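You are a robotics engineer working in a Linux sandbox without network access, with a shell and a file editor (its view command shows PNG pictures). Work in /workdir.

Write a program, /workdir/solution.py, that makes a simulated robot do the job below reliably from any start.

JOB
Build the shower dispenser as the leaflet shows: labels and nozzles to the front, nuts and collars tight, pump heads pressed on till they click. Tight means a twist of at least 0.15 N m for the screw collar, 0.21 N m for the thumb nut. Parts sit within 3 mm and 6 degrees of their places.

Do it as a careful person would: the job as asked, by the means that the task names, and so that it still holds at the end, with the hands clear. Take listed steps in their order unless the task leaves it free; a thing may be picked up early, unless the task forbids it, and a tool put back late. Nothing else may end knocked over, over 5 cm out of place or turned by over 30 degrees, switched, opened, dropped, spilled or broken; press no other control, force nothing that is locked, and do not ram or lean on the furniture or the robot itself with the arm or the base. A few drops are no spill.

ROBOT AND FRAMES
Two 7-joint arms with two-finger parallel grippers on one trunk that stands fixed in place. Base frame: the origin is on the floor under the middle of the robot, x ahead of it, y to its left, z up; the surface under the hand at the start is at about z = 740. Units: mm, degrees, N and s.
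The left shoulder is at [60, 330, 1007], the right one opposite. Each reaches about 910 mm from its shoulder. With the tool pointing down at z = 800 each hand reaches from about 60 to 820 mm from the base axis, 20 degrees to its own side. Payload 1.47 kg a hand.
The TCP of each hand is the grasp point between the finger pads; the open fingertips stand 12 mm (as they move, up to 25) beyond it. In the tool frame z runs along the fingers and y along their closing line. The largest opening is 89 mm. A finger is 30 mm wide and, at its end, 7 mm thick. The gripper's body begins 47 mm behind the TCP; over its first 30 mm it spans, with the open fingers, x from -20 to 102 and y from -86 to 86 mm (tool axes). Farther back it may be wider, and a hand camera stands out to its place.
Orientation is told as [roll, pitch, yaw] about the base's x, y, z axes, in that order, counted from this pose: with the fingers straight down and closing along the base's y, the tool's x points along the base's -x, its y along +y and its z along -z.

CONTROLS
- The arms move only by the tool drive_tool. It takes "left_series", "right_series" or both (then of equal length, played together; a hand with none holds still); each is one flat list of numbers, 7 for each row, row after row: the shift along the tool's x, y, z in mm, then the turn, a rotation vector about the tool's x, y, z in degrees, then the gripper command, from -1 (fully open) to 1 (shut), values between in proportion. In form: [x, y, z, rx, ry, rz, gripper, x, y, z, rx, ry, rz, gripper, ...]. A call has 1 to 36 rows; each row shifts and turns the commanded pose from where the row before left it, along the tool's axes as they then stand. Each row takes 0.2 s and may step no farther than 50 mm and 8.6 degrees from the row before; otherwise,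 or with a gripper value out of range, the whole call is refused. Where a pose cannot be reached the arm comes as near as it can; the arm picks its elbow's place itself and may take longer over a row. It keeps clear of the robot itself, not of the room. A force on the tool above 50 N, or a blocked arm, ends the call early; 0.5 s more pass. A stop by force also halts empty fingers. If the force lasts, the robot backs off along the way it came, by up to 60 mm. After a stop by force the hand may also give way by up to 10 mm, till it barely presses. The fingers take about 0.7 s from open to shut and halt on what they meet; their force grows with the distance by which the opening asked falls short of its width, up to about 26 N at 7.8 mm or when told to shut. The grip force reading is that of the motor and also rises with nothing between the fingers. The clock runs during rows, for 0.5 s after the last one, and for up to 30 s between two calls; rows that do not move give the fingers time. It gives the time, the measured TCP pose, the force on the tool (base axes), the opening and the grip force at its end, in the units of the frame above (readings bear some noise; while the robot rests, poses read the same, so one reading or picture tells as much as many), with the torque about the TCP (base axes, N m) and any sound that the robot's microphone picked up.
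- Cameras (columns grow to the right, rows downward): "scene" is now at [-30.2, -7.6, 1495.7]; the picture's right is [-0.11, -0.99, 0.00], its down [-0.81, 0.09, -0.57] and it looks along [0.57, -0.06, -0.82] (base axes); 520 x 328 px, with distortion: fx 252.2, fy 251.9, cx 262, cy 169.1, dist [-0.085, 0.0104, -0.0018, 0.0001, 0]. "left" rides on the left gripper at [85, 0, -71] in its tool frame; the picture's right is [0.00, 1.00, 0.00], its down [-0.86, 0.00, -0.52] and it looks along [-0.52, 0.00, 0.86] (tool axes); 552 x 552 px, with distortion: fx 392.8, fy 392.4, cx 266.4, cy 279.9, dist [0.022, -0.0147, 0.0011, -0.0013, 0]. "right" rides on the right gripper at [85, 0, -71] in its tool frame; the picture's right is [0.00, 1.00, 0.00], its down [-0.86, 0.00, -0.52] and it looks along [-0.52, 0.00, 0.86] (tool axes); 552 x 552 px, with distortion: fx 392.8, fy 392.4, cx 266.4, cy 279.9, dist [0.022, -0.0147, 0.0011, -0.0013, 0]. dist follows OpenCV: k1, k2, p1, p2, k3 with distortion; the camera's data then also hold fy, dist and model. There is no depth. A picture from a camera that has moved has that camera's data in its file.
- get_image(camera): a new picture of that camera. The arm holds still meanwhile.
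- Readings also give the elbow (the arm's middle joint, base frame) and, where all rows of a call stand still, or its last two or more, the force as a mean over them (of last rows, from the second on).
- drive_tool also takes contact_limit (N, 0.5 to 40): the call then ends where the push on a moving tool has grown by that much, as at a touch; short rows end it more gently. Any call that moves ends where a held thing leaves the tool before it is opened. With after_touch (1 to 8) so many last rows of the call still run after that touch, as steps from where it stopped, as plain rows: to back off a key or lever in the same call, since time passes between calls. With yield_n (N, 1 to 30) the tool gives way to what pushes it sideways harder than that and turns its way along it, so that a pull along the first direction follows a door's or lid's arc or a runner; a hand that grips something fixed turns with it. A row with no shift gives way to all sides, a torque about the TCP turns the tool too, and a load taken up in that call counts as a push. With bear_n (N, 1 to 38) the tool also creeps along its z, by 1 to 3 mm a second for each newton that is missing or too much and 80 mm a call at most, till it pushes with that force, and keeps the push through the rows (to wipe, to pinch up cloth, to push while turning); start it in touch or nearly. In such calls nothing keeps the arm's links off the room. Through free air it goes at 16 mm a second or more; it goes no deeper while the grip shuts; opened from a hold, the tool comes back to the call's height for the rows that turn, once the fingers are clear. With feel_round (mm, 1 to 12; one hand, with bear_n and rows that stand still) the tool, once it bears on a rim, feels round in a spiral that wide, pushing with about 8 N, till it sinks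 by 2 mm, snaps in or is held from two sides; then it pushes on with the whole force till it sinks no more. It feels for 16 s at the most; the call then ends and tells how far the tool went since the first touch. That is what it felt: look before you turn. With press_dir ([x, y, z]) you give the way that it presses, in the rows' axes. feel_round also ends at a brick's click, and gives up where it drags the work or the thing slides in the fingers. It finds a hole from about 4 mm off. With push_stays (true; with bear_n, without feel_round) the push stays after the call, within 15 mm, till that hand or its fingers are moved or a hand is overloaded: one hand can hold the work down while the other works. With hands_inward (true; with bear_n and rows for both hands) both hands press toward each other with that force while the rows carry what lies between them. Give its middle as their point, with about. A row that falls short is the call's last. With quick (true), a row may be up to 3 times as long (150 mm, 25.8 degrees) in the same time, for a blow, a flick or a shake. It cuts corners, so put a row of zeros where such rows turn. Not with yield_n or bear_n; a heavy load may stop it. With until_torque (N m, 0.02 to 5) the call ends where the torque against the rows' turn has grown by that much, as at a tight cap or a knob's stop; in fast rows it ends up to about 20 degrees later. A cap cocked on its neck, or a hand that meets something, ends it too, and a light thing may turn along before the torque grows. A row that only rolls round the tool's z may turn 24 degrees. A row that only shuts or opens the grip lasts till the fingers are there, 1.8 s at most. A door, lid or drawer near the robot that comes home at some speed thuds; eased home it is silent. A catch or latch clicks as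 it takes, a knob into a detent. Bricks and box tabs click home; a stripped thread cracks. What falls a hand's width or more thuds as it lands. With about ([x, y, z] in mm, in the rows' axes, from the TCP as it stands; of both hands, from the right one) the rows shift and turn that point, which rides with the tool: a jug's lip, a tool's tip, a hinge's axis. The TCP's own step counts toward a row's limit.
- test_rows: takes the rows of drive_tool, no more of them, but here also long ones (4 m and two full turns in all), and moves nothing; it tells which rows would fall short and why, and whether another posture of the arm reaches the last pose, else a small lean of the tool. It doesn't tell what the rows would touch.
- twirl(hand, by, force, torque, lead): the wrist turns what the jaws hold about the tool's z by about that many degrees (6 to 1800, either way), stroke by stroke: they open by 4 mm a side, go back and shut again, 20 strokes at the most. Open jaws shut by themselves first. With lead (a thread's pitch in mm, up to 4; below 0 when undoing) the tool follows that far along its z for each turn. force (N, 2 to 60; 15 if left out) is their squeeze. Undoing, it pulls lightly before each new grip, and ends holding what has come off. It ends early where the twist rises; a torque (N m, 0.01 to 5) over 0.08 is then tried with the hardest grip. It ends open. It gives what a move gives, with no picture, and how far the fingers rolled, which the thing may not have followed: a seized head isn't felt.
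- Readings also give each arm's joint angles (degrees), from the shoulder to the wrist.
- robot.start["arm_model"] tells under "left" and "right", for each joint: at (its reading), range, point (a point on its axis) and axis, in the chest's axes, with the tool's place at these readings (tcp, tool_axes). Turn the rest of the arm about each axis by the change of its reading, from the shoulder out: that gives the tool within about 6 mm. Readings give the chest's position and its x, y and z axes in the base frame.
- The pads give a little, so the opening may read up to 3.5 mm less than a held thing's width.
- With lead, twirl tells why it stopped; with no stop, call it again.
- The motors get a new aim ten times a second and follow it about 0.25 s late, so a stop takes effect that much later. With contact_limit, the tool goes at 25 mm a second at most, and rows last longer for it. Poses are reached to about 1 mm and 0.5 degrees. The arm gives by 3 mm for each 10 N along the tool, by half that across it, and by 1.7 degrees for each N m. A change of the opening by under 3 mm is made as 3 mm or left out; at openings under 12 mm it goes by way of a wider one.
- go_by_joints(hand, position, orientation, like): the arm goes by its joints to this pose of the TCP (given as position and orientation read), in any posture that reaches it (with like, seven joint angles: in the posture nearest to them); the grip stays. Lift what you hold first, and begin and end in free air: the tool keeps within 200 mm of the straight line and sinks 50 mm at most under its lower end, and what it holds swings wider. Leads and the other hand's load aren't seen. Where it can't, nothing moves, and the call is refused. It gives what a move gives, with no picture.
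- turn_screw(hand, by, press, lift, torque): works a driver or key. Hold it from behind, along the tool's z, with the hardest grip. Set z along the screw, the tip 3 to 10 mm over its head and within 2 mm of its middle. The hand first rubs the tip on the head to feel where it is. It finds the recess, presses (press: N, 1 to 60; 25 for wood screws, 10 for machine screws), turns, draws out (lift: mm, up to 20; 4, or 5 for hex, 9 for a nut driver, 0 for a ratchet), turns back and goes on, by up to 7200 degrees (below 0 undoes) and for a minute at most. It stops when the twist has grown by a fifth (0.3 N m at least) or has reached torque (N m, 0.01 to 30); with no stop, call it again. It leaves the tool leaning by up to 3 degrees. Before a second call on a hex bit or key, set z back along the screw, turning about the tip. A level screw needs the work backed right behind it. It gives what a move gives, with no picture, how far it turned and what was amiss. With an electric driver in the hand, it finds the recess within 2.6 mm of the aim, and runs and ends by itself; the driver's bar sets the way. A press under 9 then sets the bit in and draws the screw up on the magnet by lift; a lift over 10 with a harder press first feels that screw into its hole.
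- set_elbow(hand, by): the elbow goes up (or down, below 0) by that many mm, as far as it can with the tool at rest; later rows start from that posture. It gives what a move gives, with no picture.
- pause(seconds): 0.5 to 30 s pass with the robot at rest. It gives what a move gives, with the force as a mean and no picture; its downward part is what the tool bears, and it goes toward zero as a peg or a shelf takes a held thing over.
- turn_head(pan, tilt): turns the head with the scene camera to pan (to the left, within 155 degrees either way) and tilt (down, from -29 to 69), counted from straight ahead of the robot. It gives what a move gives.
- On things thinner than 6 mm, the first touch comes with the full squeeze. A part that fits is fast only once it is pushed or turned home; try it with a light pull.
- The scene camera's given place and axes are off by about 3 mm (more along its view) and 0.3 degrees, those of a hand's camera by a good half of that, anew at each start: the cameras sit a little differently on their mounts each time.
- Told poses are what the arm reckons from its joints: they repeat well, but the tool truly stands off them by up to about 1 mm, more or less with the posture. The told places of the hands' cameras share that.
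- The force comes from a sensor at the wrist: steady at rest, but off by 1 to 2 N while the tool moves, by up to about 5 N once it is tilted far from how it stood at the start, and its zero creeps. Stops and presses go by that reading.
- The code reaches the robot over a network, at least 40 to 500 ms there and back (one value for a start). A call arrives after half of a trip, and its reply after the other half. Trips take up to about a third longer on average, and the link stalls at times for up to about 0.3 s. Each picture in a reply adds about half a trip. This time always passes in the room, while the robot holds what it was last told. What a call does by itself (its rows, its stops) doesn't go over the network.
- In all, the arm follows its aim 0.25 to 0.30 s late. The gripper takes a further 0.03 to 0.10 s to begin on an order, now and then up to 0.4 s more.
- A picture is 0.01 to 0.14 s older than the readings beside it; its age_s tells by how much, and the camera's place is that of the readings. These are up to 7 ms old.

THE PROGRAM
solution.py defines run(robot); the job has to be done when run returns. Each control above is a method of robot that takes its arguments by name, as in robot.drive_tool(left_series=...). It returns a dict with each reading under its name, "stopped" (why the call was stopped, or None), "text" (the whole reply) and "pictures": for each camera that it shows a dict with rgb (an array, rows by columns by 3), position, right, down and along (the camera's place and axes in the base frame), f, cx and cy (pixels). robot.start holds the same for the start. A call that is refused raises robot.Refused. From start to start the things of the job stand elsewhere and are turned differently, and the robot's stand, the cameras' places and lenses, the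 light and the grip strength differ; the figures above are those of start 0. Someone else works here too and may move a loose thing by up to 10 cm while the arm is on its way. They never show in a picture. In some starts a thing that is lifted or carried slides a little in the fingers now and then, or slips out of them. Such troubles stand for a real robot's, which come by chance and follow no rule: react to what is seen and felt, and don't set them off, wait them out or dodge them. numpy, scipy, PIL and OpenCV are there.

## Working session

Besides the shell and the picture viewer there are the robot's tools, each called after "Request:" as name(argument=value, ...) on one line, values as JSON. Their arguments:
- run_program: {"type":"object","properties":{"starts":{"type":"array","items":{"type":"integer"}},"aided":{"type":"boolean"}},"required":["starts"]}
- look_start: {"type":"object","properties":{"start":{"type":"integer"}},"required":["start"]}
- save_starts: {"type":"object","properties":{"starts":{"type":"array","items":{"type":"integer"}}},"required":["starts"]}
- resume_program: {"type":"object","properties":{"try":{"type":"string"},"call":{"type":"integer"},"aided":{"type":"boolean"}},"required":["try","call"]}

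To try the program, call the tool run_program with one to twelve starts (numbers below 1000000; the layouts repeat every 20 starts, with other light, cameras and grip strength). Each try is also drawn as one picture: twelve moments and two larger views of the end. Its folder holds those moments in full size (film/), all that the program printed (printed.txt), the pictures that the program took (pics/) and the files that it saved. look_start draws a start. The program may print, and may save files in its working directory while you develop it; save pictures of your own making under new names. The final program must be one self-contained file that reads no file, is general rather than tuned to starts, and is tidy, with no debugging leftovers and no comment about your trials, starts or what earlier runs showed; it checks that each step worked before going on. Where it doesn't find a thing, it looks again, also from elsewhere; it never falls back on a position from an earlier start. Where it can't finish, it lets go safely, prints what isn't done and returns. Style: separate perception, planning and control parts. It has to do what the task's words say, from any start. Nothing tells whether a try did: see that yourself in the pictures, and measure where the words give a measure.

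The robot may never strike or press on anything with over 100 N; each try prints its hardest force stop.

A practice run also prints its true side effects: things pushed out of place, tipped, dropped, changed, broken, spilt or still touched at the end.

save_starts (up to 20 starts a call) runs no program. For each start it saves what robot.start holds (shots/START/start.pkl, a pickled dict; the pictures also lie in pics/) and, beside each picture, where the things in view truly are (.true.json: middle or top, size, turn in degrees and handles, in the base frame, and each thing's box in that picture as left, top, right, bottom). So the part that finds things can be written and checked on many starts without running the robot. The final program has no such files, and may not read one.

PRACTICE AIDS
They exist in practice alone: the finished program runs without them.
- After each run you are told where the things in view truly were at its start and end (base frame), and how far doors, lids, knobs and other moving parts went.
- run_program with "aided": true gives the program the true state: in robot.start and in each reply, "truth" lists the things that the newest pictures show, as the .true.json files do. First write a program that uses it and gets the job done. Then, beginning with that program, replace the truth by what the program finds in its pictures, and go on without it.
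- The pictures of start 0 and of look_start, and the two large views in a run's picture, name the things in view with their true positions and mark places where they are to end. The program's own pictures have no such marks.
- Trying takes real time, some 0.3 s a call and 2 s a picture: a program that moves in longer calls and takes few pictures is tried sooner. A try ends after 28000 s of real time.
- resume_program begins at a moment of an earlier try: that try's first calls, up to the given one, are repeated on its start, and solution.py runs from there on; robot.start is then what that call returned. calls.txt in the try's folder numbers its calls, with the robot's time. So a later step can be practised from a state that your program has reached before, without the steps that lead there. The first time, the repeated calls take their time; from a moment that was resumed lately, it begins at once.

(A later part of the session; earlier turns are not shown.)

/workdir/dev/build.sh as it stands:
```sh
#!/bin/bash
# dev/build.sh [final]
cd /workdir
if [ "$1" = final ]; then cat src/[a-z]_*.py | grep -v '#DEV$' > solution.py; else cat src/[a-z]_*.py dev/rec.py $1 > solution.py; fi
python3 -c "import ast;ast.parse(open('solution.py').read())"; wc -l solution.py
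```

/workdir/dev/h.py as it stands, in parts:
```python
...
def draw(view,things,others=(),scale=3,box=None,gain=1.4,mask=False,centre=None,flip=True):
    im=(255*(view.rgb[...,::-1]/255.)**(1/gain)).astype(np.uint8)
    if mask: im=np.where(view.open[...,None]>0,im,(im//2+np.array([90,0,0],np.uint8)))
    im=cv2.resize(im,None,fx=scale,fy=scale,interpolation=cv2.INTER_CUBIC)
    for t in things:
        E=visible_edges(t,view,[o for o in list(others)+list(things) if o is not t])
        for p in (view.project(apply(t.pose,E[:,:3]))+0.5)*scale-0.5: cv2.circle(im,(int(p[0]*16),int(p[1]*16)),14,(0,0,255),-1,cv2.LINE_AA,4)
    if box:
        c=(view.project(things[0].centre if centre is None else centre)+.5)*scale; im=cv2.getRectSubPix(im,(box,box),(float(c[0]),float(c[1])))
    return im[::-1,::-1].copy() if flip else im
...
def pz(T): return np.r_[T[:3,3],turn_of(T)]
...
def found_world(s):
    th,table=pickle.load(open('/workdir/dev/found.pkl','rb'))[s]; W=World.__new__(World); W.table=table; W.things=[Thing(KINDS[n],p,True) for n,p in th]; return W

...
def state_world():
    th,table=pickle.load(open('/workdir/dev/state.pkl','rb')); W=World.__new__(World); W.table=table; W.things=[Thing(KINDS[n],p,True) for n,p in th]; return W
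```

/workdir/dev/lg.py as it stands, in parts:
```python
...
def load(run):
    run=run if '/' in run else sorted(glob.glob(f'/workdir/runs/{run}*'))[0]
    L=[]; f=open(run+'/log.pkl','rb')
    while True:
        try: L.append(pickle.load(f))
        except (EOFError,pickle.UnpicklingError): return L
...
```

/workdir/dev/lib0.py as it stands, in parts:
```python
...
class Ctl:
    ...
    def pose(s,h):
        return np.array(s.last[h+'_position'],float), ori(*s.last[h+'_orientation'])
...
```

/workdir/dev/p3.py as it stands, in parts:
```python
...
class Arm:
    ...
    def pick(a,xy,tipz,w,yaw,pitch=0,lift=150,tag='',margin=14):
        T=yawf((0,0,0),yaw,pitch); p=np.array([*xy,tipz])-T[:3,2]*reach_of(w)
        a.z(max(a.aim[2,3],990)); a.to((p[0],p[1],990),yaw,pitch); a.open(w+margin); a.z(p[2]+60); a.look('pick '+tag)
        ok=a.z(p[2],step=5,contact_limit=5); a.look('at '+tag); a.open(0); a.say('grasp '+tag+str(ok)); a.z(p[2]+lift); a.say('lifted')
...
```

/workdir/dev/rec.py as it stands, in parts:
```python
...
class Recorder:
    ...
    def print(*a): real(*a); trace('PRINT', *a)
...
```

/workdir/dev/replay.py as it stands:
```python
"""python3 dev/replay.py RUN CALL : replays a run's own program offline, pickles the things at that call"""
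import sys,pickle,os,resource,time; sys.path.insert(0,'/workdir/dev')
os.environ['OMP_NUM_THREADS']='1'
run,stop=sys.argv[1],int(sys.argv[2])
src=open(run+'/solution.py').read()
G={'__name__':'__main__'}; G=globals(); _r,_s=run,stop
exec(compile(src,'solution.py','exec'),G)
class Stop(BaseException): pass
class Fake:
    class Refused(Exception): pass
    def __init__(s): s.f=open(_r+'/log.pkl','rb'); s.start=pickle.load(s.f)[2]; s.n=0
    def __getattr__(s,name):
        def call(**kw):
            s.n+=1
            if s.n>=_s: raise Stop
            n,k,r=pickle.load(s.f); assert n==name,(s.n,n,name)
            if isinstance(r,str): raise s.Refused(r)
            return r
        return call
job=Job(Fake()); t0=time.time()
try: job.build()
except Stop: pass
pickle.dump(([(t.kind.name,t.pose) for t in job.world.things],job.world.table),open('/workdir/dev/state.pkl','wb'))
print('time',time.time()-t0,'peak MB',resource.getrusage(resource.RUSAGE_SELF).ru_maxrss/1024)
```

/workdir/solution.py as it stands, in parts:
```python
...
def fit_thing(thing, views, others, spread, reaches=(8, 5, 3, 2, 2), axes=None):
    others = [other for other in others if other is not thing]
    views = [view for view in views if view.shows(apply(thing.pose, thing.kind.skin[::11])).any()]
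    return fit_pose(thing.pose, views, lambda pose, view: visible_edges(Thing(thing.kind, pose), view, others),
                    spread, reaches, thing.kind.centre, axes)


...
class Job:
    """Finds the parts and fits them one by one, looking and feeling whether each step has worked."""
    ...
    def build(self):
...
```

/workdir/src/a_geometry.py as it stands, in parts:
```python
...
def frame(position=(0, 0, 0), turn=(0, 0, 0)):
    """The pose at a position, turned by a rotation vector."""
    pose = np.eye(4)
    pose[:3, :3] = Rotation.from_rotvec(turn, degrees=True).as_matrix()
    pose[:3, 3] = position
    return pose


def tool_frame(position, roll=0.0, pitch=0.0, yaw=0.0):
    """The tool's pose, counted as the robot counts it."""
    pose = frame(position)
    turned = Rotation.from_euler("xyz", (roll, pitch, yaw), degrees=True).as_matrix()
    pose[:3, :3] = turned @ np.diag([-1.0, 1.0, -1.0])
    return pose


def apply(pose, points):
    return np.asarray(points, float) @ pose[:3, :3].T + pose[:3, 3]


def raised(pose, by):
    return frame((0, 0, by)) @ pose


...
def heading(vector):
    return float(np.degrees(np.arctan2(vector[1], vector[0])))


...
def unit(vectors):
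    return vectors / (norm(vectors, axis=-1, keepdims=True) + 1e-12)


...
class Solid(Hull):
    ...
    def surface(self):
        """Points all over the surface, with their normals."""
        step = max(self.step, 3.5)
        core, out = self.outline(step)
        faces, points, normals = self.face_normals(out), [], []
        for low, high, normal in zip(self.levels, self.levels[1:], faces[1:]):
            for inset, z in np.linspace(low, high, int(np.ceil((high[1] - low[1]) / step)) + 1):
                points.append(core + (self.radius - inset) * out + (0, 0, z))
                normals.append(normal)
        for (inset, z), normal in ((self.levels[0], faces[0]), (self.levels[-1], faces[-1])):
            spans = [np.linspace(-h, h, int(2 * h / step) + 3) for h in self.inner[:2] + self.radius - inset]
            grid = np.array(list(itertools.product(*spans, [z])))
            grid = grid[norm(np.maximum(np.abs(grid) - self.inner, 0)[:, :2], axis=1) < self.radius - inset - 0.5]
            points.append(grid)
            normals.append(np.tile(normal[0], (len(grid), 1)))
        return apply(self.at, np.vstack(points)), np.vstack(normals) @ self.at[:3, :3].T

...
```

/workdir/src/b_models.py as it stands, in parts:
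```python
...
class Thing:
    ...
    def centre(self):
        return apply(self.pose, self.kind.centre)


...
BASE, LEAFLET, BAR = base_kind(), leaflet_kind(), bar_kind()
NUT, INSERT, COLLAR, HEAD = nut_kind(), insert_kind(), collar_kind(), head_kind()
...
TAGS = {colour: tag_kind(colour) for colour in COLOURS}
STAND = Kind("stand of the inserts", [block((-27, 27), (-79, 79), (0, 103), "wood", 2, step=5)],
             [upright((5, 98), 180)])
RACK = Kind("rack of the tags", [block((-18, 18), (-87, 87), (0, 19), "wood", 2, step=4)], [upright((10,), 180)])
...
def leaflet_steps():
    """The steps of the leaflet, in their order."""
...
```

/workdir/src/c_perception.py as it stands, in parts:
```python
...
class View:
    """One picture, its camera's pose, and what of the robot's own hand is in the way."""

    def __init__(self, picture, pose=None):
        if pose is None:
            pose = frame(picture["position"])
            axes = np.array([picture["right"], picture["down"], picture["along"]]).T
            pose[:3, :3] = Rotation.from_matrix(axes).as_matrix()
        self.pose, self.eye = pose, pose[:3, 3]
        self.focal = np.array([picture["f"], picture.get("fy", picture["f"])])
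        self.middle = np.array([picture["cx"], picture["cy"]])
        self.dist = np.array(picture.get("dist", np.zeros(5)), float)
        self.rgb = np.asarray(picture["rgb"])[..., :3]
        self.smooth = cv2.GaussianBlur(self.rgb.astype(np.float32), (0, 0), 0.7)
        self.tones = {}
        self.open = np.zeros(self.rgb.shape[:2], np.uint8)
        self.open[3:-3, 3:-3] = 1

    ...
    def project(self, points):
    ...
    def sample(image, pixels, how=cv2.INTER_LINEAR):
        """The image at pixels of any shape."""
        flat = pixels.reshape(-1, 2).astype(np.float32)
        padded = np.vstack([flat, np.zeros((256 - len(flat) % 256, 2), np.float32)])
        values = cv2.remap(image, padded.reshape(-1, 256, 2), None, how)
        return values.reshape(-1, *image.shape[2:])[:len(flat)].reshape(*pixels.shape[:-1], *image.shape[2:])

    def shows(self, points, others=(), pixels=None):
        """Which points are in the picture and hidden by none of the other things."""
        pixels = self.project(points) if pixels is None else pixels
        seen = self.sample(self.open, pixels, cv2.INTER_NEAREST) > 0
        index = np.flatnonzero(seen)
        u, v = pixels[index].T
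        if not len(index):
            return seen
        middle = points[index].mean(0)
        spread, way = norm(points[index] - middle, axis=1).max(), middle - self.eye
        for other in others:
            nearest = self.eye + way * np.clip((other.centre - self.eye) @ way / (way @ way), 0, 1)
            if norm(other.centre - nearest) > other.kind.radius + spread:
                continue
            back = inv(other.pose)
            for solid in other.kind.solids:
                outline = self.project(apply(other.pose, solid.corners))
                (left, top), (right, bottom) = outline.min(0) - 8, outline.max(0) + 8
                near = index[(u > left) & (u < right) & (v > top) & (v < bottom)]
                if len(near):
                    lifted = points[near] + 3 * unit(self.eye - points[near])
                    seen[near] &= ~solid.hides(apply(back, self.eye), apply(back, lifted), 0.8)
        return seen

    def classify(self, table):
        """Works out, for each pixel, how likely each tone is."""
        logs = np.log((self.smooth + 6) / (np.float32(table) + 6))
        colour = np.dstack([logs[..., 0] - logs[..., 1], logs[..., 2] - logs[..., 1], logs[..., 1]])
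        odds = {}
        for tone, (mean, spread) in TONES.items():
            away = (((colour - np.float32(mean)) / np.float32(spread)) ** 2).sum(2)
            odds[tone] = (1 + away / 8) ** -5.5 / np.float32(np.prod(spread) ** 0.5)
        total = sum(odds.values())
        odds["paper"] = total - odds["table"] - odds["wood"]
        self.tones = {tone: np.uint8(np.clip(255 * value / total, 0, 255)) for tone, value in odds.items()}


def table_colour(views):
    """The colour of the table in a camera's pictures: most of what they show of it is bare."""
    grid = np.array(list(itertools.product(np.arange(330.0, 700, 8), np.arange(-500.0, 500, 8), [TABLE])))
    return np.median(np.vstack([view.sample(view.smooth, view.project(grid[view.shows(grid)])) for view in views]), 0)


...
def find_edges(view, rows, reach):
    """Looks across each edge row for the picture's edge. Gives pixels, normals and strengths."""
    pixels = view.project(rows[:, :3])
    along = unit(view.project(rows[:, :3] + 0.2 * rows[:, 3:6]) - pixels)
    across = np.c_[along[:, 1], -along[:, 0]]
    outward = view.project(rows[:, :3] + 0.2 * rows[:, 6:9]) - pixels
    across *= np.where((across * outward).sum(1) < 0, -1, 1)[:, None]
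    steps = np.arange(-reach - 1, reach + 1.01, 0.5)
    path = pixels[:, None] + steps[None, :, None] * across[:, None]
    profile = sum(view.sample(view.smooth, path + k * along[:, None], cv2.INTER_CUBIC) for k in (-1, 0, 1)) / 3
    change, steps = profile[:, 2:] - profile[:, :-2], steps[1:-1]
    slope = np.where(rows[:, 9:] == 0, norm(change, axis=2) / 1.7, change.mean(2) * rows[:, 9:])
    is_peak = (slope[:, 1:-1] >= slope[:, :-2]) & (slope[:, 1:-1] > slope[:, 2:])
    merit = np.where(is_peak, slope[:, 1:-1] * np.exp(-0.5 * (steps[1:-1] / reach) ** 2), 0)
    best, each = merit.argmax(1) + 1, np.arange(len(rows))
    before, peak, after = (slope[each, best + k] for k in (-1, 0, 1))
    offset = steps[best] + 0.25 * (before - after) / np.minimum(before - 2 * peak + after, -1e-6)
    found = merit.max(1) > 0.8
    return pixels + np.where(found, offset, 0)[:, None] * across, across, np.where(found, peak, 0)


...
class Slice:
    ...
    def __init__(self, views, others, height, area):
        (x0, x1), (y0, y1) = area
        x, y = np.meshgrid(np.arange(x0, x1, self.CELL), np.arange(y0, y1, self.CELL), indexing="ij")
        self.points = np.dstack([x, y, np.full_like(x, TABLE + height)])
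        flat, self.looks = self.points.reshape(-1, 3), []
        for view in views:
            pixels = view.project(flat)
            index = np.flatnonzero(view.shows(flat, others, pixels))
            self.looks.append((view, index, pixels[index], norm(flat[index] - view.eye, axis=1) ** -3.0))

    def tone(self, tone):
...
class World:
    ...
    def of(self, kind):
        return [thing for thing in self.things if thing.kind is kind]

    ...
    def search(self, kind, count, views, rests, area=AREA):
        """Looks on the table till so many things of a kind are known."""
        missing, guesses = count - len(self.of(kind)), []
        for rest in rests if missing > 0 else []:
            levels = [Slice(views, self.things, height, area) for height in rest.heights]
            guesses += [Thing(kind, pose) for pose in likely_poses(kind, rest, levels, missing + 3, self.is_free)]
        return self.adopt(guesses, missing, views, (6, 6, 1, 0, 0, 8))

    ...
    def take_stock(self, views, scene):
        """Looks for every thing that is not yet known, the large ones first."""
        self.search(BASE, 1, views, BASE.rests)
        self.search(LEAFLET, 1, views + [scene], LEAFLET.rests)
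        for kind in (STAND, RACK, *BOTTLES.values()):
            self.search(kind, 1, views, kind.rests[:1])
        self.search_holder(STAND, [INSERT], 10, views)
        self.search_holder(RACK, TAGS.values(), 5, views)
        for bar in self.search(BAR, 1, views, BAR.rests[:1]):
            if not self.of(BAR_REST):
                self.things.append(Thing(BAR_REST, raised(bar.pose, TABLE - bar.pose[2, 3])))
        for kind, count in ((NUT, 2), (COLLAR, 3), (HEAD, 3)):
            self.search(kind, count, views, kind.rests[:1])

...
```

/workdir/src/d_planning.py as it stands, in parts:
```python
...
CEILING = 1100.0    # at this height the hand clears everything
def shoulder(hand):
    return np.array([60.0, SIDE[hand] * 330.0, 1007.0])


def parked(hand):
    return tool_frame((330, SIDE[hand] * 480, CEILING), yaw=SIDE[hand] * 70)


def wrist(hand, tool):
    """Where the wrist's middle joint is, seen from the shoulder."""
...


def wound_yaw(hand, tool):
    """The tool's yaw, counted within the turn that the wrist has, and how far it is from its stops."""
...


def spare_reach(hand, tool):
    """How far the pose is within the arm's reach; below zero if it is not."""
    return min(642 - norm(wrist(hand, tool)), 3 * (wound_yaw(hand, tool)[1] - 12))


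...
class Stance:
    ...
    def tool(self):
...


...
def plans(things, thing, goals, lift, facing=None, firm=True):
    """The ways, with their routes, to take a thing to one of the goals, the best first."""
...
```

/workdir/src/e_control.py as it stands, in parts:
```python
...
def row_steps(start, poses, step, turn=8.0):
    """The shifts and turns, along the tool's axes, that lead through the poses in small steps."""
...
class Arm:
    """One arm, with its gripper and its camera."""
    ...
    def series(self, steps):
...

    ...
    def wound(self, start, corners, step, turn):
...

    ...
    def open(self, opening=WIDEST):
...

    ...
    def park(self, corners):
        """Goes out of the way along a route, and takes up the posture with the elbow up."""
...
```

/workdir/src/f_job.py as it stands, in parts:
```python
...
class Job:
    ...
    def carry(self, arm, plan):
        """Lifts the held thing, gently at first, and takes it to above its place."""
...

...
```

```bash
cd /workdir; python3 dev/replay.py runs/022_start27 917 2>&1 | tail -2; cat > dev/q.py <<'E'
exec(open('/workdir/dev/h.py').read())
W=state_world()
L=load('022_start27')
print(L[917][2]['text'][:900]); print(L[922][2]['text'][:900])
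base=W.of(BASE)[0]; print(pz(base.pose))
for k in TAGS.values():
    for t in W.of(k): print(k.name,pz(t.pose))
print([ (np.round(g.hold[:3,3],1),round(float(np.degrees(np.arcsin(g.hold[2,0])))),round(g.cost,1)) for g in TAGS['orange'].grasps])
st=leaflet_steps()[-3]; t=W.of(st.kind)[0]
goal=base.pose@frame(st.seat)
for p in itertools.islice(plans(W.things,t,[goal],41,heading(goal[:3,0])),10):
    print(p.pick.hand,round(p.cost,1),p.pick.tool[:3,3],p.pick.tool[:3,2],p.place.tool[:3,3],p.place.tool[:3,2],wrist(p.pick.hand,p.pick.tool),wrist(p.pick.hand,p.place.tool),p.carry[0][2,3])
E
python3 dev/q.py
```

```text
time 92.02315020561218 peak MB 590.08203125
left hand would fall short: row 7, 8, 9, 10 (row 7: joint 2, 4 at its end (1 is at the shoulder); short by 22.0 mm and 20.0 degrees; another posture of the arm reaches the last pose)
left hand would fall short: row 7, 8, 9, 10, 11 (row 7: the arm would meet the robot's body; short by 38.0 mm and 35.0 degrees; another posture of the arm reaches the last pose)
[522.72  48.21 737.18   0.     0.    -0.34]
orange tag [280.2  347.08 742.68   0.     0.   -12.51]
green tag [304.03 454.46 742.68   0.     0.   -12.51]
[(array([-4.5,  0. , 49.9]), -25, np.float64(4.0)), (array([-9.9,  0. , 47.3]), -25, np.float64(4.3)), (array([-7.4,  0. , 49.1]), -32, np.float64(4.6)), (array([-10.5,   0. ,  47.9]), -40, np.float64(5.3)), (array([-12.5,   0. ,  46. ]), -32, np.float64(5.4)), (array([-15.1,   0. ,  44. ]), -40, np.float64(6.7)), (array([16.6,  0. , 42.6]), 45, np.float64(7.5)), (array([-4.5,  0. , 54.4]), -25, np.float64(8.5)), (array([-9.9,  0. , 51.8]), -25, np.float64(8.8)), (array([-7.4,  0. , 53.6]), -32, np.float64(9.1)), (array([-10.5,   0. ,  52.4]), -40, np.float64(9.8)), (array([-12.5,   0. ,  50.5]), -32, np.float64(9.9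)), (array([-15.1,   0. ,  48.5]), -40, np.float64(11.2)), (array([16.6,  0. , 47.1]), 45, np.float64(12.0))]
left 5.1 [270.49 349.23 790.  ] [ 0.41 -0.09 -0.91] [465.18 116.55 790.5 ] [ 0.42 -0.   -0.91] [ 44.21  11.09 -19.34] [ 246.29 -166.43  -18.18] 985.0029419144358
left 4.7 [272.99 348.68 791.81] [ 0.52 -0.11 -0.85] [467.75 116.54 792.31] [ 0.53 -0.   -0.85] [ 30.6    1.71 -32.9 ] [ 229.38 -161.39  -35.08] 986.8115142309505
left 6.1 [269.92 349.36 790.56] [ 0.63 -0.14 -0.77] [464.6  116.56 791.06] [ 0.64 -0.   -0.77] [ 26.25 -15.79 -38.06] [ 209.39 -153.38  -57.6 ] 985.5590478076731
left 7.7 [268.02 349.78 788.63] [ 0.52 -0.11 -0.85] [462.66 116.57 789.13] [ 0.53 -0.   -0.85] [ 27.58  -0.34 -34.46] [ 224.87 -160.63  -37.9 ] 983.6319986455512
left 9.2 [272.99 348.68 796.31] [ 0.52 -0.11 -0.85] [467.75 116.54 796.81] [ 0.53 -0.   -0.85] [ 29.91   2.91 -28.98] [ 229.16 -161.67  -30.71] 991.3115142309505
left 11.4 [265.43 350.35 786.7 ] [ 0.63 -0.14 -0.77] [460.   116.59 787.2 ] [ 0.64 -0.   -0.77] [ 26.55 -17.1  -37.59] [ 205.58 -152.53  -60.8 ] 981.7023221495539
left 11.5 [270.49 349.23 794.5 ] [ 0.41 -0.09 -0.91] [465.18 116.55 795.  ] [ 0.42 -0.   -0.91] [ 43.96  11.77 -15.02] [ 246.15 -166.62  -13.75] 989.5029419144358
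left 9.9 [269.92 349.36 795.06] [ 0.63 -0.14 -0.77] [464.6  116.56 795.56] [ 0.64 -0.   -0.77] [ 24.09 -14.51 -35.57] [ 209.02 -153.77  -53.41] 990.0590478076731
left 10.0 [268.02 349.78 793.13] [ 0.52 -0.11 -0.85] [462.66 116.57 793.63] [ 0.53 -0.   -0.85] [ 26.77   0.93 -30.63] [ 224.64 -160.92  -33.54] 988.1319986455512
left 11.6 [265.43 350.35 791.2 ] [ 0.63 -0.14 -0.77] [460.   116.59 791.7 ] [ 0.64 -0.   -0.77] [ 24.2  -16.05 -35.2 ] [ 205.2  -152.93  -56.62] 986.2023221495539
```

```bash
cd /workdir; cp -r src /workdir/dev/src_022; python3 - <<'E'
import re
def sub(f,a,b,n=1):
    s=open('src/'+f).read(); assert s.count(a)>=1,(f,a); open('src/'+f,'w').write(s.replace(a,b) if n==0 else s.replace(a,b,n))
sub('a_geometry.py',"""            grid = grid[norm(np.maximum(np.abs(grid) - self.inner, 0)[:, :2], axis=1) < self.radius - inset - 0.5]
""","""            beyond = norm(np.maximum(np.abs(grid) - self.inner, 0)[:, :2], axis=1)
            grid = grid[beyond <= max(self.radius - inset - 0.5, 0)]
""")
# memory
sub('c_perception.py',"""        self.rgb = np.asarray(picture["rgb"])[..., :3]
        self.smooth = cv2.GaussianBlur(self.rgb.astype(np.float32), (0, 0), 0.7)
        self.tones = {}
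        self.open = np.zeros(self.rgb.shape[:2], np.uint8)
""","""        self.smooth = cv2.GaussianBlur(np.asarray(picture["rgb"])[..., :3] * np.uint16(self.FINE), (0, 0), 0.7)
        self.tones = {}
        self.open = np.zeros(self.smooth.shape[:2], np.uint8)
""")
sub('c_perception.py','''is in the way."""

    def __init__(self, picture, pose=None):''','''is in the way."""

    FINE = 64   # steps of the smoothed picture for each level of brightness

    def __init__(self, picture, pose=None):''')
sub('c_perception.py',"""    def shows(self, points""","""    def colours(self, pixels):
        return self.sample(self.smooth, pixels, cv2.INTER_CUBIC) / self.FINE

    def shows(self, points""")
sub('c_perception.py',"np.log((self.smooth + 6) /","np.log((self.smooth / np.float32(self.FINE) + 6) /")
sub('c_perception.py',"view.sample(view.smooth, view.project(grid[view.shows(grid)]))","view.colours(view.project(grid[view.shows(grid)]))")
sub('c_perception.py',"view.sample(view.smooth, path + k * along[:, None], cv2.INTER_CUBIC)","view.colours(path + k * along[:, None])")
sub('c_perception.py',"""            self.looks.append((view, index, pixels[index], norm(flat[index] - view.eye, axis=1) ** -3.0))
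""","""            share = norm(flat[index] - view.eye, axis=1) ** -3.0
            self.looks.append((view, np.int32(index), np.float32(pixels[index]), np.float32(share)))
""")
sub('c_perception.py',"views, (6, 6, 1, 0, 0, 8))","views, (6, 6, 0, 0, 0, 8))")
sub('c_perception.py',"[INSERT], 10, views","[INSERT], 11.5, views")
sub('d_planning.py',"""    return min(642 - norm(wrist(hand, tool)), 3 * (wound_yaw(hand, tool)[1] - 12))
""","""    joint = wrist(hand, tool)
    return min(642 - norm(joint), norm(joint) - 210, norm(joint[:2]) - 130, 3 * (wound_yaw(hand, tool)[1] - 12))
""")
E
sed -i 's/(255\*(view.rgb\[...,::-1\]\/255.)/(255*(view.smooth[...,::-1]\/64\/255.)/' dev/h.py; grep -n "view.smooth" dev/h.py | cut -c1-120
cat > dev/q.py <<'E'
exec(open('/workdir/dev/h.py').read())
S=pickle.load(open('/workdir/dev/set.pkl','rb'))
for s in range(20):
    W=found_world(s); b=W.of(BASE)[0]; r=W.of(RACK)[0]; st=W.of(STAND)[0]
    print(s,'base',pz(b.pose)[[0,1,5]].round(),'rack',pz(r.pose)[[0,1,5]].round(),'stand',pz(st.pose)[[0,1,5]].round(), 'bar',pz(W.of(BAR)[0].pose)[[0,1,5]].round())
E
python3 dev/q.py
```

```text
33:    im=(255*(view.smooth[...,::-1]/64/255.)**(1/gain)).astype(np.uint8)
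0 base [570. -50.   0.] rack [366. 292.  20.] stand [ 530. -462.  -68.] bar [367.  -6. -12.]
1 base [620. -50.   0.] rack [454. 293. -32.] stand [ 554. -448.   84.] bar [478.  38.   1.]
2 base [572. -50.   0.] rack [330. 267.  10.] stand [ 615. -463.  -55.] bar [346.  -9.  -9.]
3 base [471.  -0.  -0.] rack [303. 355. -12.] stand [ 579. -404.   62.] bar [255.  49.   7.]
4 base [472. 100.   0.] rack [272. 436. -23.] stand [ 455. -326.   69.] bar [274. 176.   8.]
5 base [573.  50.   0.] rack [464. 471. -33.] stand [ 500. -356.  -88.] bar [390.  91.  12.]
6 base [621.  50.   0.] rack [406. 405.  24.] stand [ 546. -340.   65.] bar [432. 116.  -9.]
7 base [520.  49.   0.] rack [290. 399. -13.] stand [ 588. -332.  -81.] bar [294.  90.   2.]
8 base [571.  -0.   0.] rack [359. 355.  23.] stand [ 601. -394.   58.] bar [387.  73.  10.]
9 base [522.  -0.   0.] rack [370. 401.   1.] stand [ 529. -427.  -66.] bar [398.   9.   0.]
10 base [471.  -0.   0.] rack [280. 356.   6.] stand [ 421. -369.  -81.] bar [307.  82.   2.]
11 base [521.  -0.   0.] rack [309. 376. -12.] stand [ 527. -384.   63.] bar [314.  51. -20.]
12 base [470.  50.   0.] rack [313. 434.  27.] stand [ 467. -369.  -82.] bar [327.  95. -11.]
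13 base [ 473. -100.    0.] rack [260. 256.  -3.] stand [ 511. -489.  -67.] bar [247. -48.  -6.]
14 base [670. -50.  -0.] rack [541. 338.  24.] stand [ 764. -421.  -64.] bar [480.   9.   6.]
15 base [519. -50.   0.] rack [373. 343.  -6.] stand [ 610. -453.   88.] bar [339. -10.  -0.]
16 base [ 622. -101.   -0.] rack [394. 258.  13.] stand [ 701. -456.  -57.] bar [446. -68.   2.]
17 base [622.  -0.   0.] rack [483. 336.  25.] stand [ 699. -413.   69.] bar [460.  51.  -6.]
18 base [571.  50.   0.] rack [361. 366.  15.] stand [ 672. -358.   86.] bar [357.  99.   8.]
19 base [ 472. -101.   -0.] rack [274. 194.  -4.] stand [ 585. -458.   69.] bar [ 341. -103.   -5.]
```

```bash
cd /workdir; cat > dev/x2.py <<'E'

def run(robot):
    robot = Recorder(robot)
    arm = Arm(robot, "left")
    arm.park([raised(arm.aim, CEILING - arm.aim[2, 3]), parked(arm.hand)])
    out = []
    def probe(x, y, pitch, yaw):
        tool = tool_frame((x, y, 790), 0, pitch, yaw)
        up = raised(tool, 150)
        steps = row_steps(arm.aim, arm.wound(arm.aim, [raised(tool, 300), up, tool], 250, 60), 1000, 180)
        text = robot.test_rows(**arm.series(steps))["text"]
        out.append((x, y, pitch, yaw, text))
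    for x in (400, 450):
        for y in (170, 100, 30, -60, -170):
            for pitch, yaw in ((-25, 0), (-40, 0), (25, 180), (45, 180), (60, 180)):
                probe(x, y, pitch, yaw)
    for x in (260, 320, 400):
        for y in (200, 330, 460):
            for pitch, yaw in ((-25, 0), (25, 180), (45, 180), (-25, 180), (-40, 180), (25, 30), (45, 30), (60, 30), (60, 0)):
                probe(x, y, pitch, yaw)
    _pickle.dump(out, open('probe.pkl', 'wb'))
E
dev/build.sh dev/x2.py
```

```text
1706 solution.py
```

Request:
run_program(starts=[4], aided=true)

```text
start 4: the program ran to its end; ended at 16 s after 134 calls; force stops 0; side effects: none; picture: runs/023_start4/film.png
truly, at the start (base frame, mm): shampoo refill bottle middle [375.0, 534.0, 801.0], turned -5.0 degrees; pump insert middle [405.0, -307.0, 815.0], turned -111.0 degrees; shampoo tag middle [251.0, 386.0, 765.0], turned -113.0 degrees; conditioner refill bottle middle [473.0, 442.0, 801.0], turned -167.0 degrees; pump insert middle [456.0, -326.0, 815.0], turned -111.0 degrees; conditioner tag middle [294.0, 487.0, 765.0], turned -113.0 degrees; body wash refill bottle middle [435.0, 293.0, 801.0], turned -180.0 degrees; pump insert middle [508.0, -346.0, 815.0], turned -111.0 degrees; body wash tag middle [273.0, 436.0, 765.0], turned -113.0 degrees; locking bar middle [275.0, 175.0, 754.0], turned -82.0 degrees; screw collar middle [377.0, 27.0, 748.0], turned -99.0 degrees; pump head middle [492.0, -171.0, 749.0], turned -49.0 degrees; screw collar middle [338.0, -233.0, 748.0], turned -116.0 degrees; pump head middle [413.0, -161.0, 749.0], turned -91.0 degrees; screw collar middle [266.0, -261.0, 748.0], turned 121.0 degrees; pump head middle [334.0,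 -48.0, 749.0], turned -8.0 degrees
truly, at the end (base frame, mm): shampoo refill bottle middle [375.0, 534.0, 801.0], turned -5.0 degrees; pump insert middle [405.0, -307.0, 815.0], turned -111.0 degrees; shampoo tag middle [251.0, 386.0, 765.0], turned -113.0 degrees; conditioner refill bottle middle [473.0, 442.0, 801.0], turned -167.0 degrees; pump insert middle [456.0, -326.0, 815.0], turned -111.0 degrees; conditioner tag middle [294.0, 487.0, 765.0], turned -113.0 degrees; body wash refill bottle middle [435.0, 293.0, 801.0], turned -180.0 degrees; pump insert middle [508.0, -346.0, 815.0], turned -111.0 degrees; body wash tag middle [273.0, 436.0, 765.0], turned -113.0 degrees; locking bar middle [275.0, 175.0, 754.0], turned -82.0 degrees; screw collar middle [377.0, 27.0, 748.0], turned -99.0 degrees; pump head middle [492.0, -171.0, 749.0], turned -49.0 degrees; screw collar middle [338.0, -233.0, 748.0], turned -116.0 degrees; pump head middle [413.0, -161.0, 749.0], turned -91.0 degrees; screw collar middle [266.0, -261.0, 748.0], turned 121.0 degrees; pump head middle [334.0, -48.0, 749.0], turned -8.0 degrees
```

```bash
cd /workdir; cat > dev/q.py <<'E'
exec(open('/workdir/dev/h.py').read())
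P=pickle.load(open('runs/023_start4/probe.pkl','rb'))
rows=[]
for x,y,p,yw,t in P:
    T=tool_frame((x,y,790),0,p,yw); w=wrist('left',T); back=T[:3,3]-247*T[:3,2]-shoulder('left')
    why='' if 'fall short' not in t else t[t.index('(')+1:][:60]
    rows.append((round(norm(back)),round(norm(back[:2])),round(norm(w)),round(wound_yaw('left',T)[1]),x,y,p,yw,why))
for r in sorted(rows):
    if r[-1] or r[0]<300: print(*r)
E
python3 dev/q.py
```

```text
49 25 80 180 260 330 45 180 row 4: the arm would meet the robot's body; short by 76.0 mm
95 85 101 180 320 330 45 180 row 4: joint 2, 4 at its end (1 is at the shoulder); short b
96 96 37 0 260 330 -25 0 row 3: the arm would meet the robot's body; short by 62.0 mm
96 96 37 180 260 330 25 180 row 5: the arm would meet the robot's body; short by 147.0 m
139 132 73 101 260 200 45 180 row 5: joint 2, 4 at its end (1 is at the shoulder); short b
139 132 73 101 260 460 45 180 row 4: the arm would meet the robot's body; short by 19.0 mm
156 156 90 0 320 330 -25 0 row 4: joint 2, 4 at its end (1 is at the shoulder); short b
156 156 90 180 320 330 25 180 row 5: joint 2, 4 at its end (1 is at the shoulder); short b
161 156 107 123 320 200 45 180 row 5: joint 4 at its end (1 is at the shoulder); short by 1
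161 156 107 123 320 460 45 180 row 5: joint 2, 4 at its end (1 is at the shoulder); short b
162 161 89 54 260 200 -25 0 row 4: joint 4 at its end (1 is at the shoulder); short by 5
162 161 89 54 260 460 -25 0 row 8: joint 2, 4, 7 at its end (1 is at the shoulder); shor
162 161 89 126 260 200 25 180 row 5: joint 4 at its end (1 is at the shoulder); short by 5
162 161 89 126 260 460 25 180 row 5: joint 2, 4 at its end (1 is at the shoulder); short b
171 165 147 180 400 330 45 180 
203 203 132 40 320 200 -25 0 
203 203 132 40 320 460 -25 0 
203 203 132 140 320 200 25 180 
203 203 132 140 320 460 25 180 
215 210 167 142 400 200 45 180 
215 210 167 142 400 460 45 180 
224 204 178 128 400 170 60 180 
234 230 181 136 400 170 45 180 
236 236 169 0 400 330 -25 0 
236 236 169 180 400 330 25 180 
243 242 186 41 400 170 -40 0 
256 238 216 138 450 170 60 180 
269 269 200 29 400 200 -25 0 
269 269 200 29 400 460 -25 0 
269 269 200 151 400 200 25 180 
269 269 200 151 400 460 25 180 
272 268 221 143 450 170 45 180 
278 262 220 119 400 100 60 180 
283 281 226 35 450 170 -40 0 
285 285 215 34 400 170 -25 0 
285 285 215 146 400 170 25 180 
286 283 225 126 400 100 45 180 
294 293 230 52 400 100 -40 0 
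295 295 228 20 260 330 25 30 
414 414 342 46 450 30 -25 0 row 3: the arm would meet the other arm; short by 113.0 mm a
414 414 342 134 450 30 25 180 row 3: the arm would meet the other arm; short by 13.0 mm an
426 424 355 113 400 -60 45 180 row 4: the arm would meet the other arm; short by 80.0 mm an
431 430 360 65 400 -60 -40 0 row 4: the arm would meet the other arm; short by 80.0 mm an
438 428 372 114 450 -60 60 180 row 4: the arm would meet the other arm; short by 150.0 mm a
448 446 379 119 450 -60 45 180 row 3: the arm would meet the robot's body; short by 49.0 mm
454 453 385 59 450 -60 -40 0 row 3: the arm would meet the other arm; short by 92.0 mm an
456 456 382 59 400 -60 -25 0 row 3: the arm would meet the other arm; short by 81.0 mm an
456 456 382 121 400 -60 25 180 row 3: the arm would meet the other arm; short by 60.0 mm an
483 483 410 54 450 -60 -25 0 row 3: the arm would meet the other arm; short by 104.0 mm a
483 483 410 126 450 -60 25 180 row 3: the arm would meet the other arm; short by 88.0 mm an
528 527 456 108 400 -170 45 180 row 3: the arm would meet the other arm; short by 38.0 mm an
533 532 460 70 400 -170 -40 0 row 3: the arm would meet the other arm; short by 191.0 mm a
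538 530 469 109 450 -170 60 180 row 5: the arm would meet the robot's body; short by 87.0 mm
546 544 475 113 450 -170 45 180 row 3: the arm would meet the other arm; short by 145.0 mm a
552 551 480 65 450 -170 -40 0 row 3: the arm would meet the other arm; short by 220.0 mm a
553 553 478 65 400 -170 -25 0 row 3: the arm would meet the other arm; short by 204.0 mm a
553 553 478 115 400 -170 25 180 row 3: the arm would meet the other arm; short by 165.0 mm a
576 576 502 60 450 -170 -25 0 row 3: the arm would meet the other arm; short by 222.0 mm a
576 576 502 120 450 -170 25 180 row 3: the arm would meet the other arm; short by 186.0 mm a
```

```bash
cd /workdir; cat > dev/replay2.py <<'E'
import sys,pickle,os,time; sys.path.insert(0,'/workdir/dev')
os.environ['OMP_NUM_THREADS']='1'
_r,_s=sys.argv[1],int(sys.argv[2])
exec(compile(open(_r+'/solution.py').read(),'solution.py','exec'),globals())
class Stop(BaseException): pass
class Fake:
    class Refused(Exception): pass
    def __init__(s): s.f=open(_r+'/log.pkl','rb'); s.start=pickle.load(s.f)[2]; s.n=0
    def __getattr__(s,name):
        def call(**kw):
            s.n+=1
            if s.n>=_s: raise Stop
            try: n,k,r=pickle.load(s.f)
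            except Exception: raise Stop
            assert n==name,(s.n,n,name)
            if isinstance(r,str): raise s.Refused(r)
            return r
        return call
job=Job(Fake()); OUT=[]
def hand(): return [h for h,a in job.arms.items() if not a.is_parked][0][0]
Z={'bottle':0,'nut':0,'collar':0,'head':0,'insert':11.5,'bar':11.5}
s0=Job.sight
def sight(self,thing,views,spread):
    s0(self,thing,views,spread)
    if len(views)==3:
        k=thing.kind.name.split()[-1]; f=[fit_thing(thing,[v],self.world.things,(5,5,5,0,0,0),(4,3,2,2)) for v in views]
        OUT.append(f"{hand()}{k[:3]} "+'/'.join('%.1f'%(g.pose[2,3]-740-Z[k]) for g in f))
Job.sight=sight
f0=Job.find_seat
def find_seat(self,step,views):
    f0(self,step,views)
    if len(views)==2:
        b=self.base; f=fit_thing(b,views[-1:],self.world.things,(5,5,5,0,0,0.3),(5,4,3,2,2)); OUT.append('B%.1f'%(f.pose[2,3]-740))
Job.find_seat=find_seat
try: job.build()
except Stop: pass
print(_r,[np.round(a.mount[:3,3],1).tolist() for a in job.arms.values()],' '.join(OUT))
E
(python3 dev/replay2.py runs/022_start27 917; python3 dev/replay2.py runs/022_start21 564 ) 2>&1 | grep runs & (python3 dev/replay2.py runs/022_start30 900; python3 dev/replay2.py runs/022_start31 453) 2>&1 | grep runs; wait
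```

```text
runs/022_start30 [[86.3, -0.4, -70.3], [82.9, -1.2, -69.5]] lbot -2.1/-1.9/-1.8 B-0.3 lbot -1.2/-1.1/-1.1 B-1.2 lbot -2.5/-1.9/-2.0 B-1.7 lbar -0.9/-0.7/-1.0 B-0.8 rnut -2.5/-2.5/-2.0 B-1.6 lnut -2.3/-2.8/-2.3 B-1.2 rins -3.7/-3.8/-2.0 B-1.3 rins -3.3/-2.9/-3.1 B-0.8 rins -3.4/-2.6/-2.1 B-1.5 lcol -1.1/-1.3/-1.3 B-0.8 rcol -1.1/-0.8/-1.0 B-1.1 rcol -1.1/-0.9/-1.0 B-1.7 lhea -0.7/-1.4/-0.1 B-1.0 rhea -1.7/-1.5/-1.2 B-1.3 rhea -2.2/-2.2/-0.9 B-2.0
runs/022_start31 [[84.2, -0.9, -68.8], [86.4, 0.8, -73.0]] lbot -2.4/-2.2/-1.8 B-2.7 lbot -2.9/-2.4/-2.1 B-2.4 lbot -0.6/-0.5/-0.9 B-1.0 lbar -1.6/-1.7/-1.7 B-2.3 lnut -2.8/-2.3/-2.2 B-3.1 rnut -1.1/-2.0/-1.7 B-2.8
runs/022_start27 [[84.8, -0.9, -70.0], [83.9, 0.0, -67.7]] rhea 0.3/0.4/0.4 lbot -2.2/-1.9/-1.7 B-2.4 lbot -2.6/-2.0/-1.7 B-2.6 lbot -2.2/-2.0/-1.6 B-0.6 lbar -1.3/-0.7/-0.2 B-2.0 lnut -2.3/-2.2/-2.2 B-1.5 lnut -2.2/-2.4/-2.1 B-3.4 rins -4.4/-3.6/-2.9 B-1.8 rins -2.8/-4.0/-2.5 B-0.8 rins -3.2/-2.9/-2.9 B-1.7 rcol -0.2/-0.3/-0.6 B-4.8 rcol -0.1/-0.1/-0.4 B-1.3 rcol 0.2/0.2/-0.2 B-1.7 rhea -1.6/-1.2/-0.8 B-2.0 rhea -1.4/-1.1/-0.9 B-1.2 rhea -1.1/-1.8/-0.8 B-2.3
runs/022_start21 [[85.4, 1.6, -71.1], [84.9, -2.2, -70.6]] rhea -0.8/-0.6/-0.3 lbot -2.4/-2.1/-1.6 B-2.2 lbot -0.9/-1.1/-1.1 B-1.1 lbot -0.7/-1.3/-0.7 B-1.9 rbar -1.0/-0.8/-0.7 B-1.5 lnut -1.7/-1.5/-0.6 B-1.6 rnut -1.5/-1.8/-1.3 B-2.8 rins -0.8/-2.4/-2.3 B-1.5
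```

```bash
cd /workdir; python3 - <<'E'
s=open('dev/replay2.py').read()
a=s.index("s0=Job.sight"); b=s.index("try: job.build()")
s=s[:a]+'''s0=Job.sight
TR=pickle.load(open('/workdir/dev/set.pkl','rb'))[int(_r.split('start')[1])%20]['truth']; R=[]
def sight(self,thing,views,spread):
    s0(self,thing,views,spread)
    k=thing.kind.name.split()[-1]
    if len(views)==3 and k!='head':
        t=min(TR,key=lambda t:norm(np.array(t['centre'][:2])-thing.centre[:2])); c=np.array(t['centre'][:2])
        if norm(c-thing.centre[:2])>5: return
        for j,v in enumerate(views):
            g=fit_thing(thing,[v],self.world.things,(5,5,5,0,0,0),(4,3,2,2)); top=apply(g.pose,(0,0,thing.kind.skin[:,2].max()))
            d=unit(np.cross((0,0,1),v.pose[:3,0])[:2]); d*=np.sign(d@(top-v.eye)[:2]); e=top[:2]-c
            R.append((k,j,e@d,np.cross(d,e),g.pose[2,3]-740-Z[k],(top-v.eye)[:2]@d/(v.eye-top)[2]))
Job.sight=sight
'''+s[b:].replace("print(_r,","pickle.dump(R,open('/tmp/R%s.pkl'%_r[-2:],'wb'));print(_r,")
open('dev/replay2.py','w').write(s)
E
(for s in 27 21 20 23; do python3 dev/replay2.py runs/022_start$s 800; done) >/dev/null 2>/tmp/e1 & (for s in 30 31 26 28; do python3 dev/replay2.py runs/022_start$s 800; done) >/dev/null 2>/tmp/e2; wait; tail -3 /tmp/e1
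python3 - <<'E'
import pickle,glob,numpy as np
R=[r for f in glob.glob('/tmp/R??.pkl') for r in pickle.load(open(f,'rb'))]
for k in ('bottle','bar','nut','insert','collar'):
    for j in (0,2):
        A=np.array([r[2:] for r in R if r[0]==k and r[1]==j])
        if len(A): print(k,j,len(A),A.mean(0).round(2),A.std(0).round(2))
E
```

```text
  R.append((k,j,e@d,np.cross(d,e),g.pose[2,3]-740-Z[k],(top-v.eye)[:2]@d/(v.eye-top)[2]))
/workdir/dev/replay2.py:33: DeprecationWarning: Arrays of 2-dimensional vectors are deprecated. Use arrays of 3-dimensional vectors instead. (deprecated in NumPy 2.0)
  R.append((k,j,e@d,np.cross(d,e),g.pose[2,3]-740-Z[k],(top-v.eye)[:2]@d/(v.eye-top)[2]))
bottle 0 24 [ 0.89  0.16 -1.74  0.89] [0.81 0.71 0.77 0.17]
bottle 2 24 [ 0.97  0.22 -1.37  1.87] [0.71 0.68 0.41 0.67]
bar 0 4 [ 1.06 -0.07 -1.18  0.63] [0.45 0.44 0.27 0.02]
bar 2 4 [ 1.11  0.05 -0.91  1.  ] [0.42 0.56 0.55 0.01]
nut 0 1 [-0.11  0.06 -1.55  0.62] [0. 0. 0. 0.]
nut 2 1 [ 0.11  0.08 -1.27  0.99] [0. 0. 0. 0.]
insert 0 8 [ 1.19 -0.33 -3.03  0.67] [0.68 0.6  0.98 0.01]
insert 2 8 [ 1.13 -0.29 -2.66  1.09] [0.8  0.53 0.47 0.01]
collar 0 6 [-0.51 -0.42 -0.56  0.64] [0.48 0.25 0.57 0.01]
collar 2 6 [-0.53 -0.31 -0.74  1.03] [0.44 0.21 0.39 0.02]
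```

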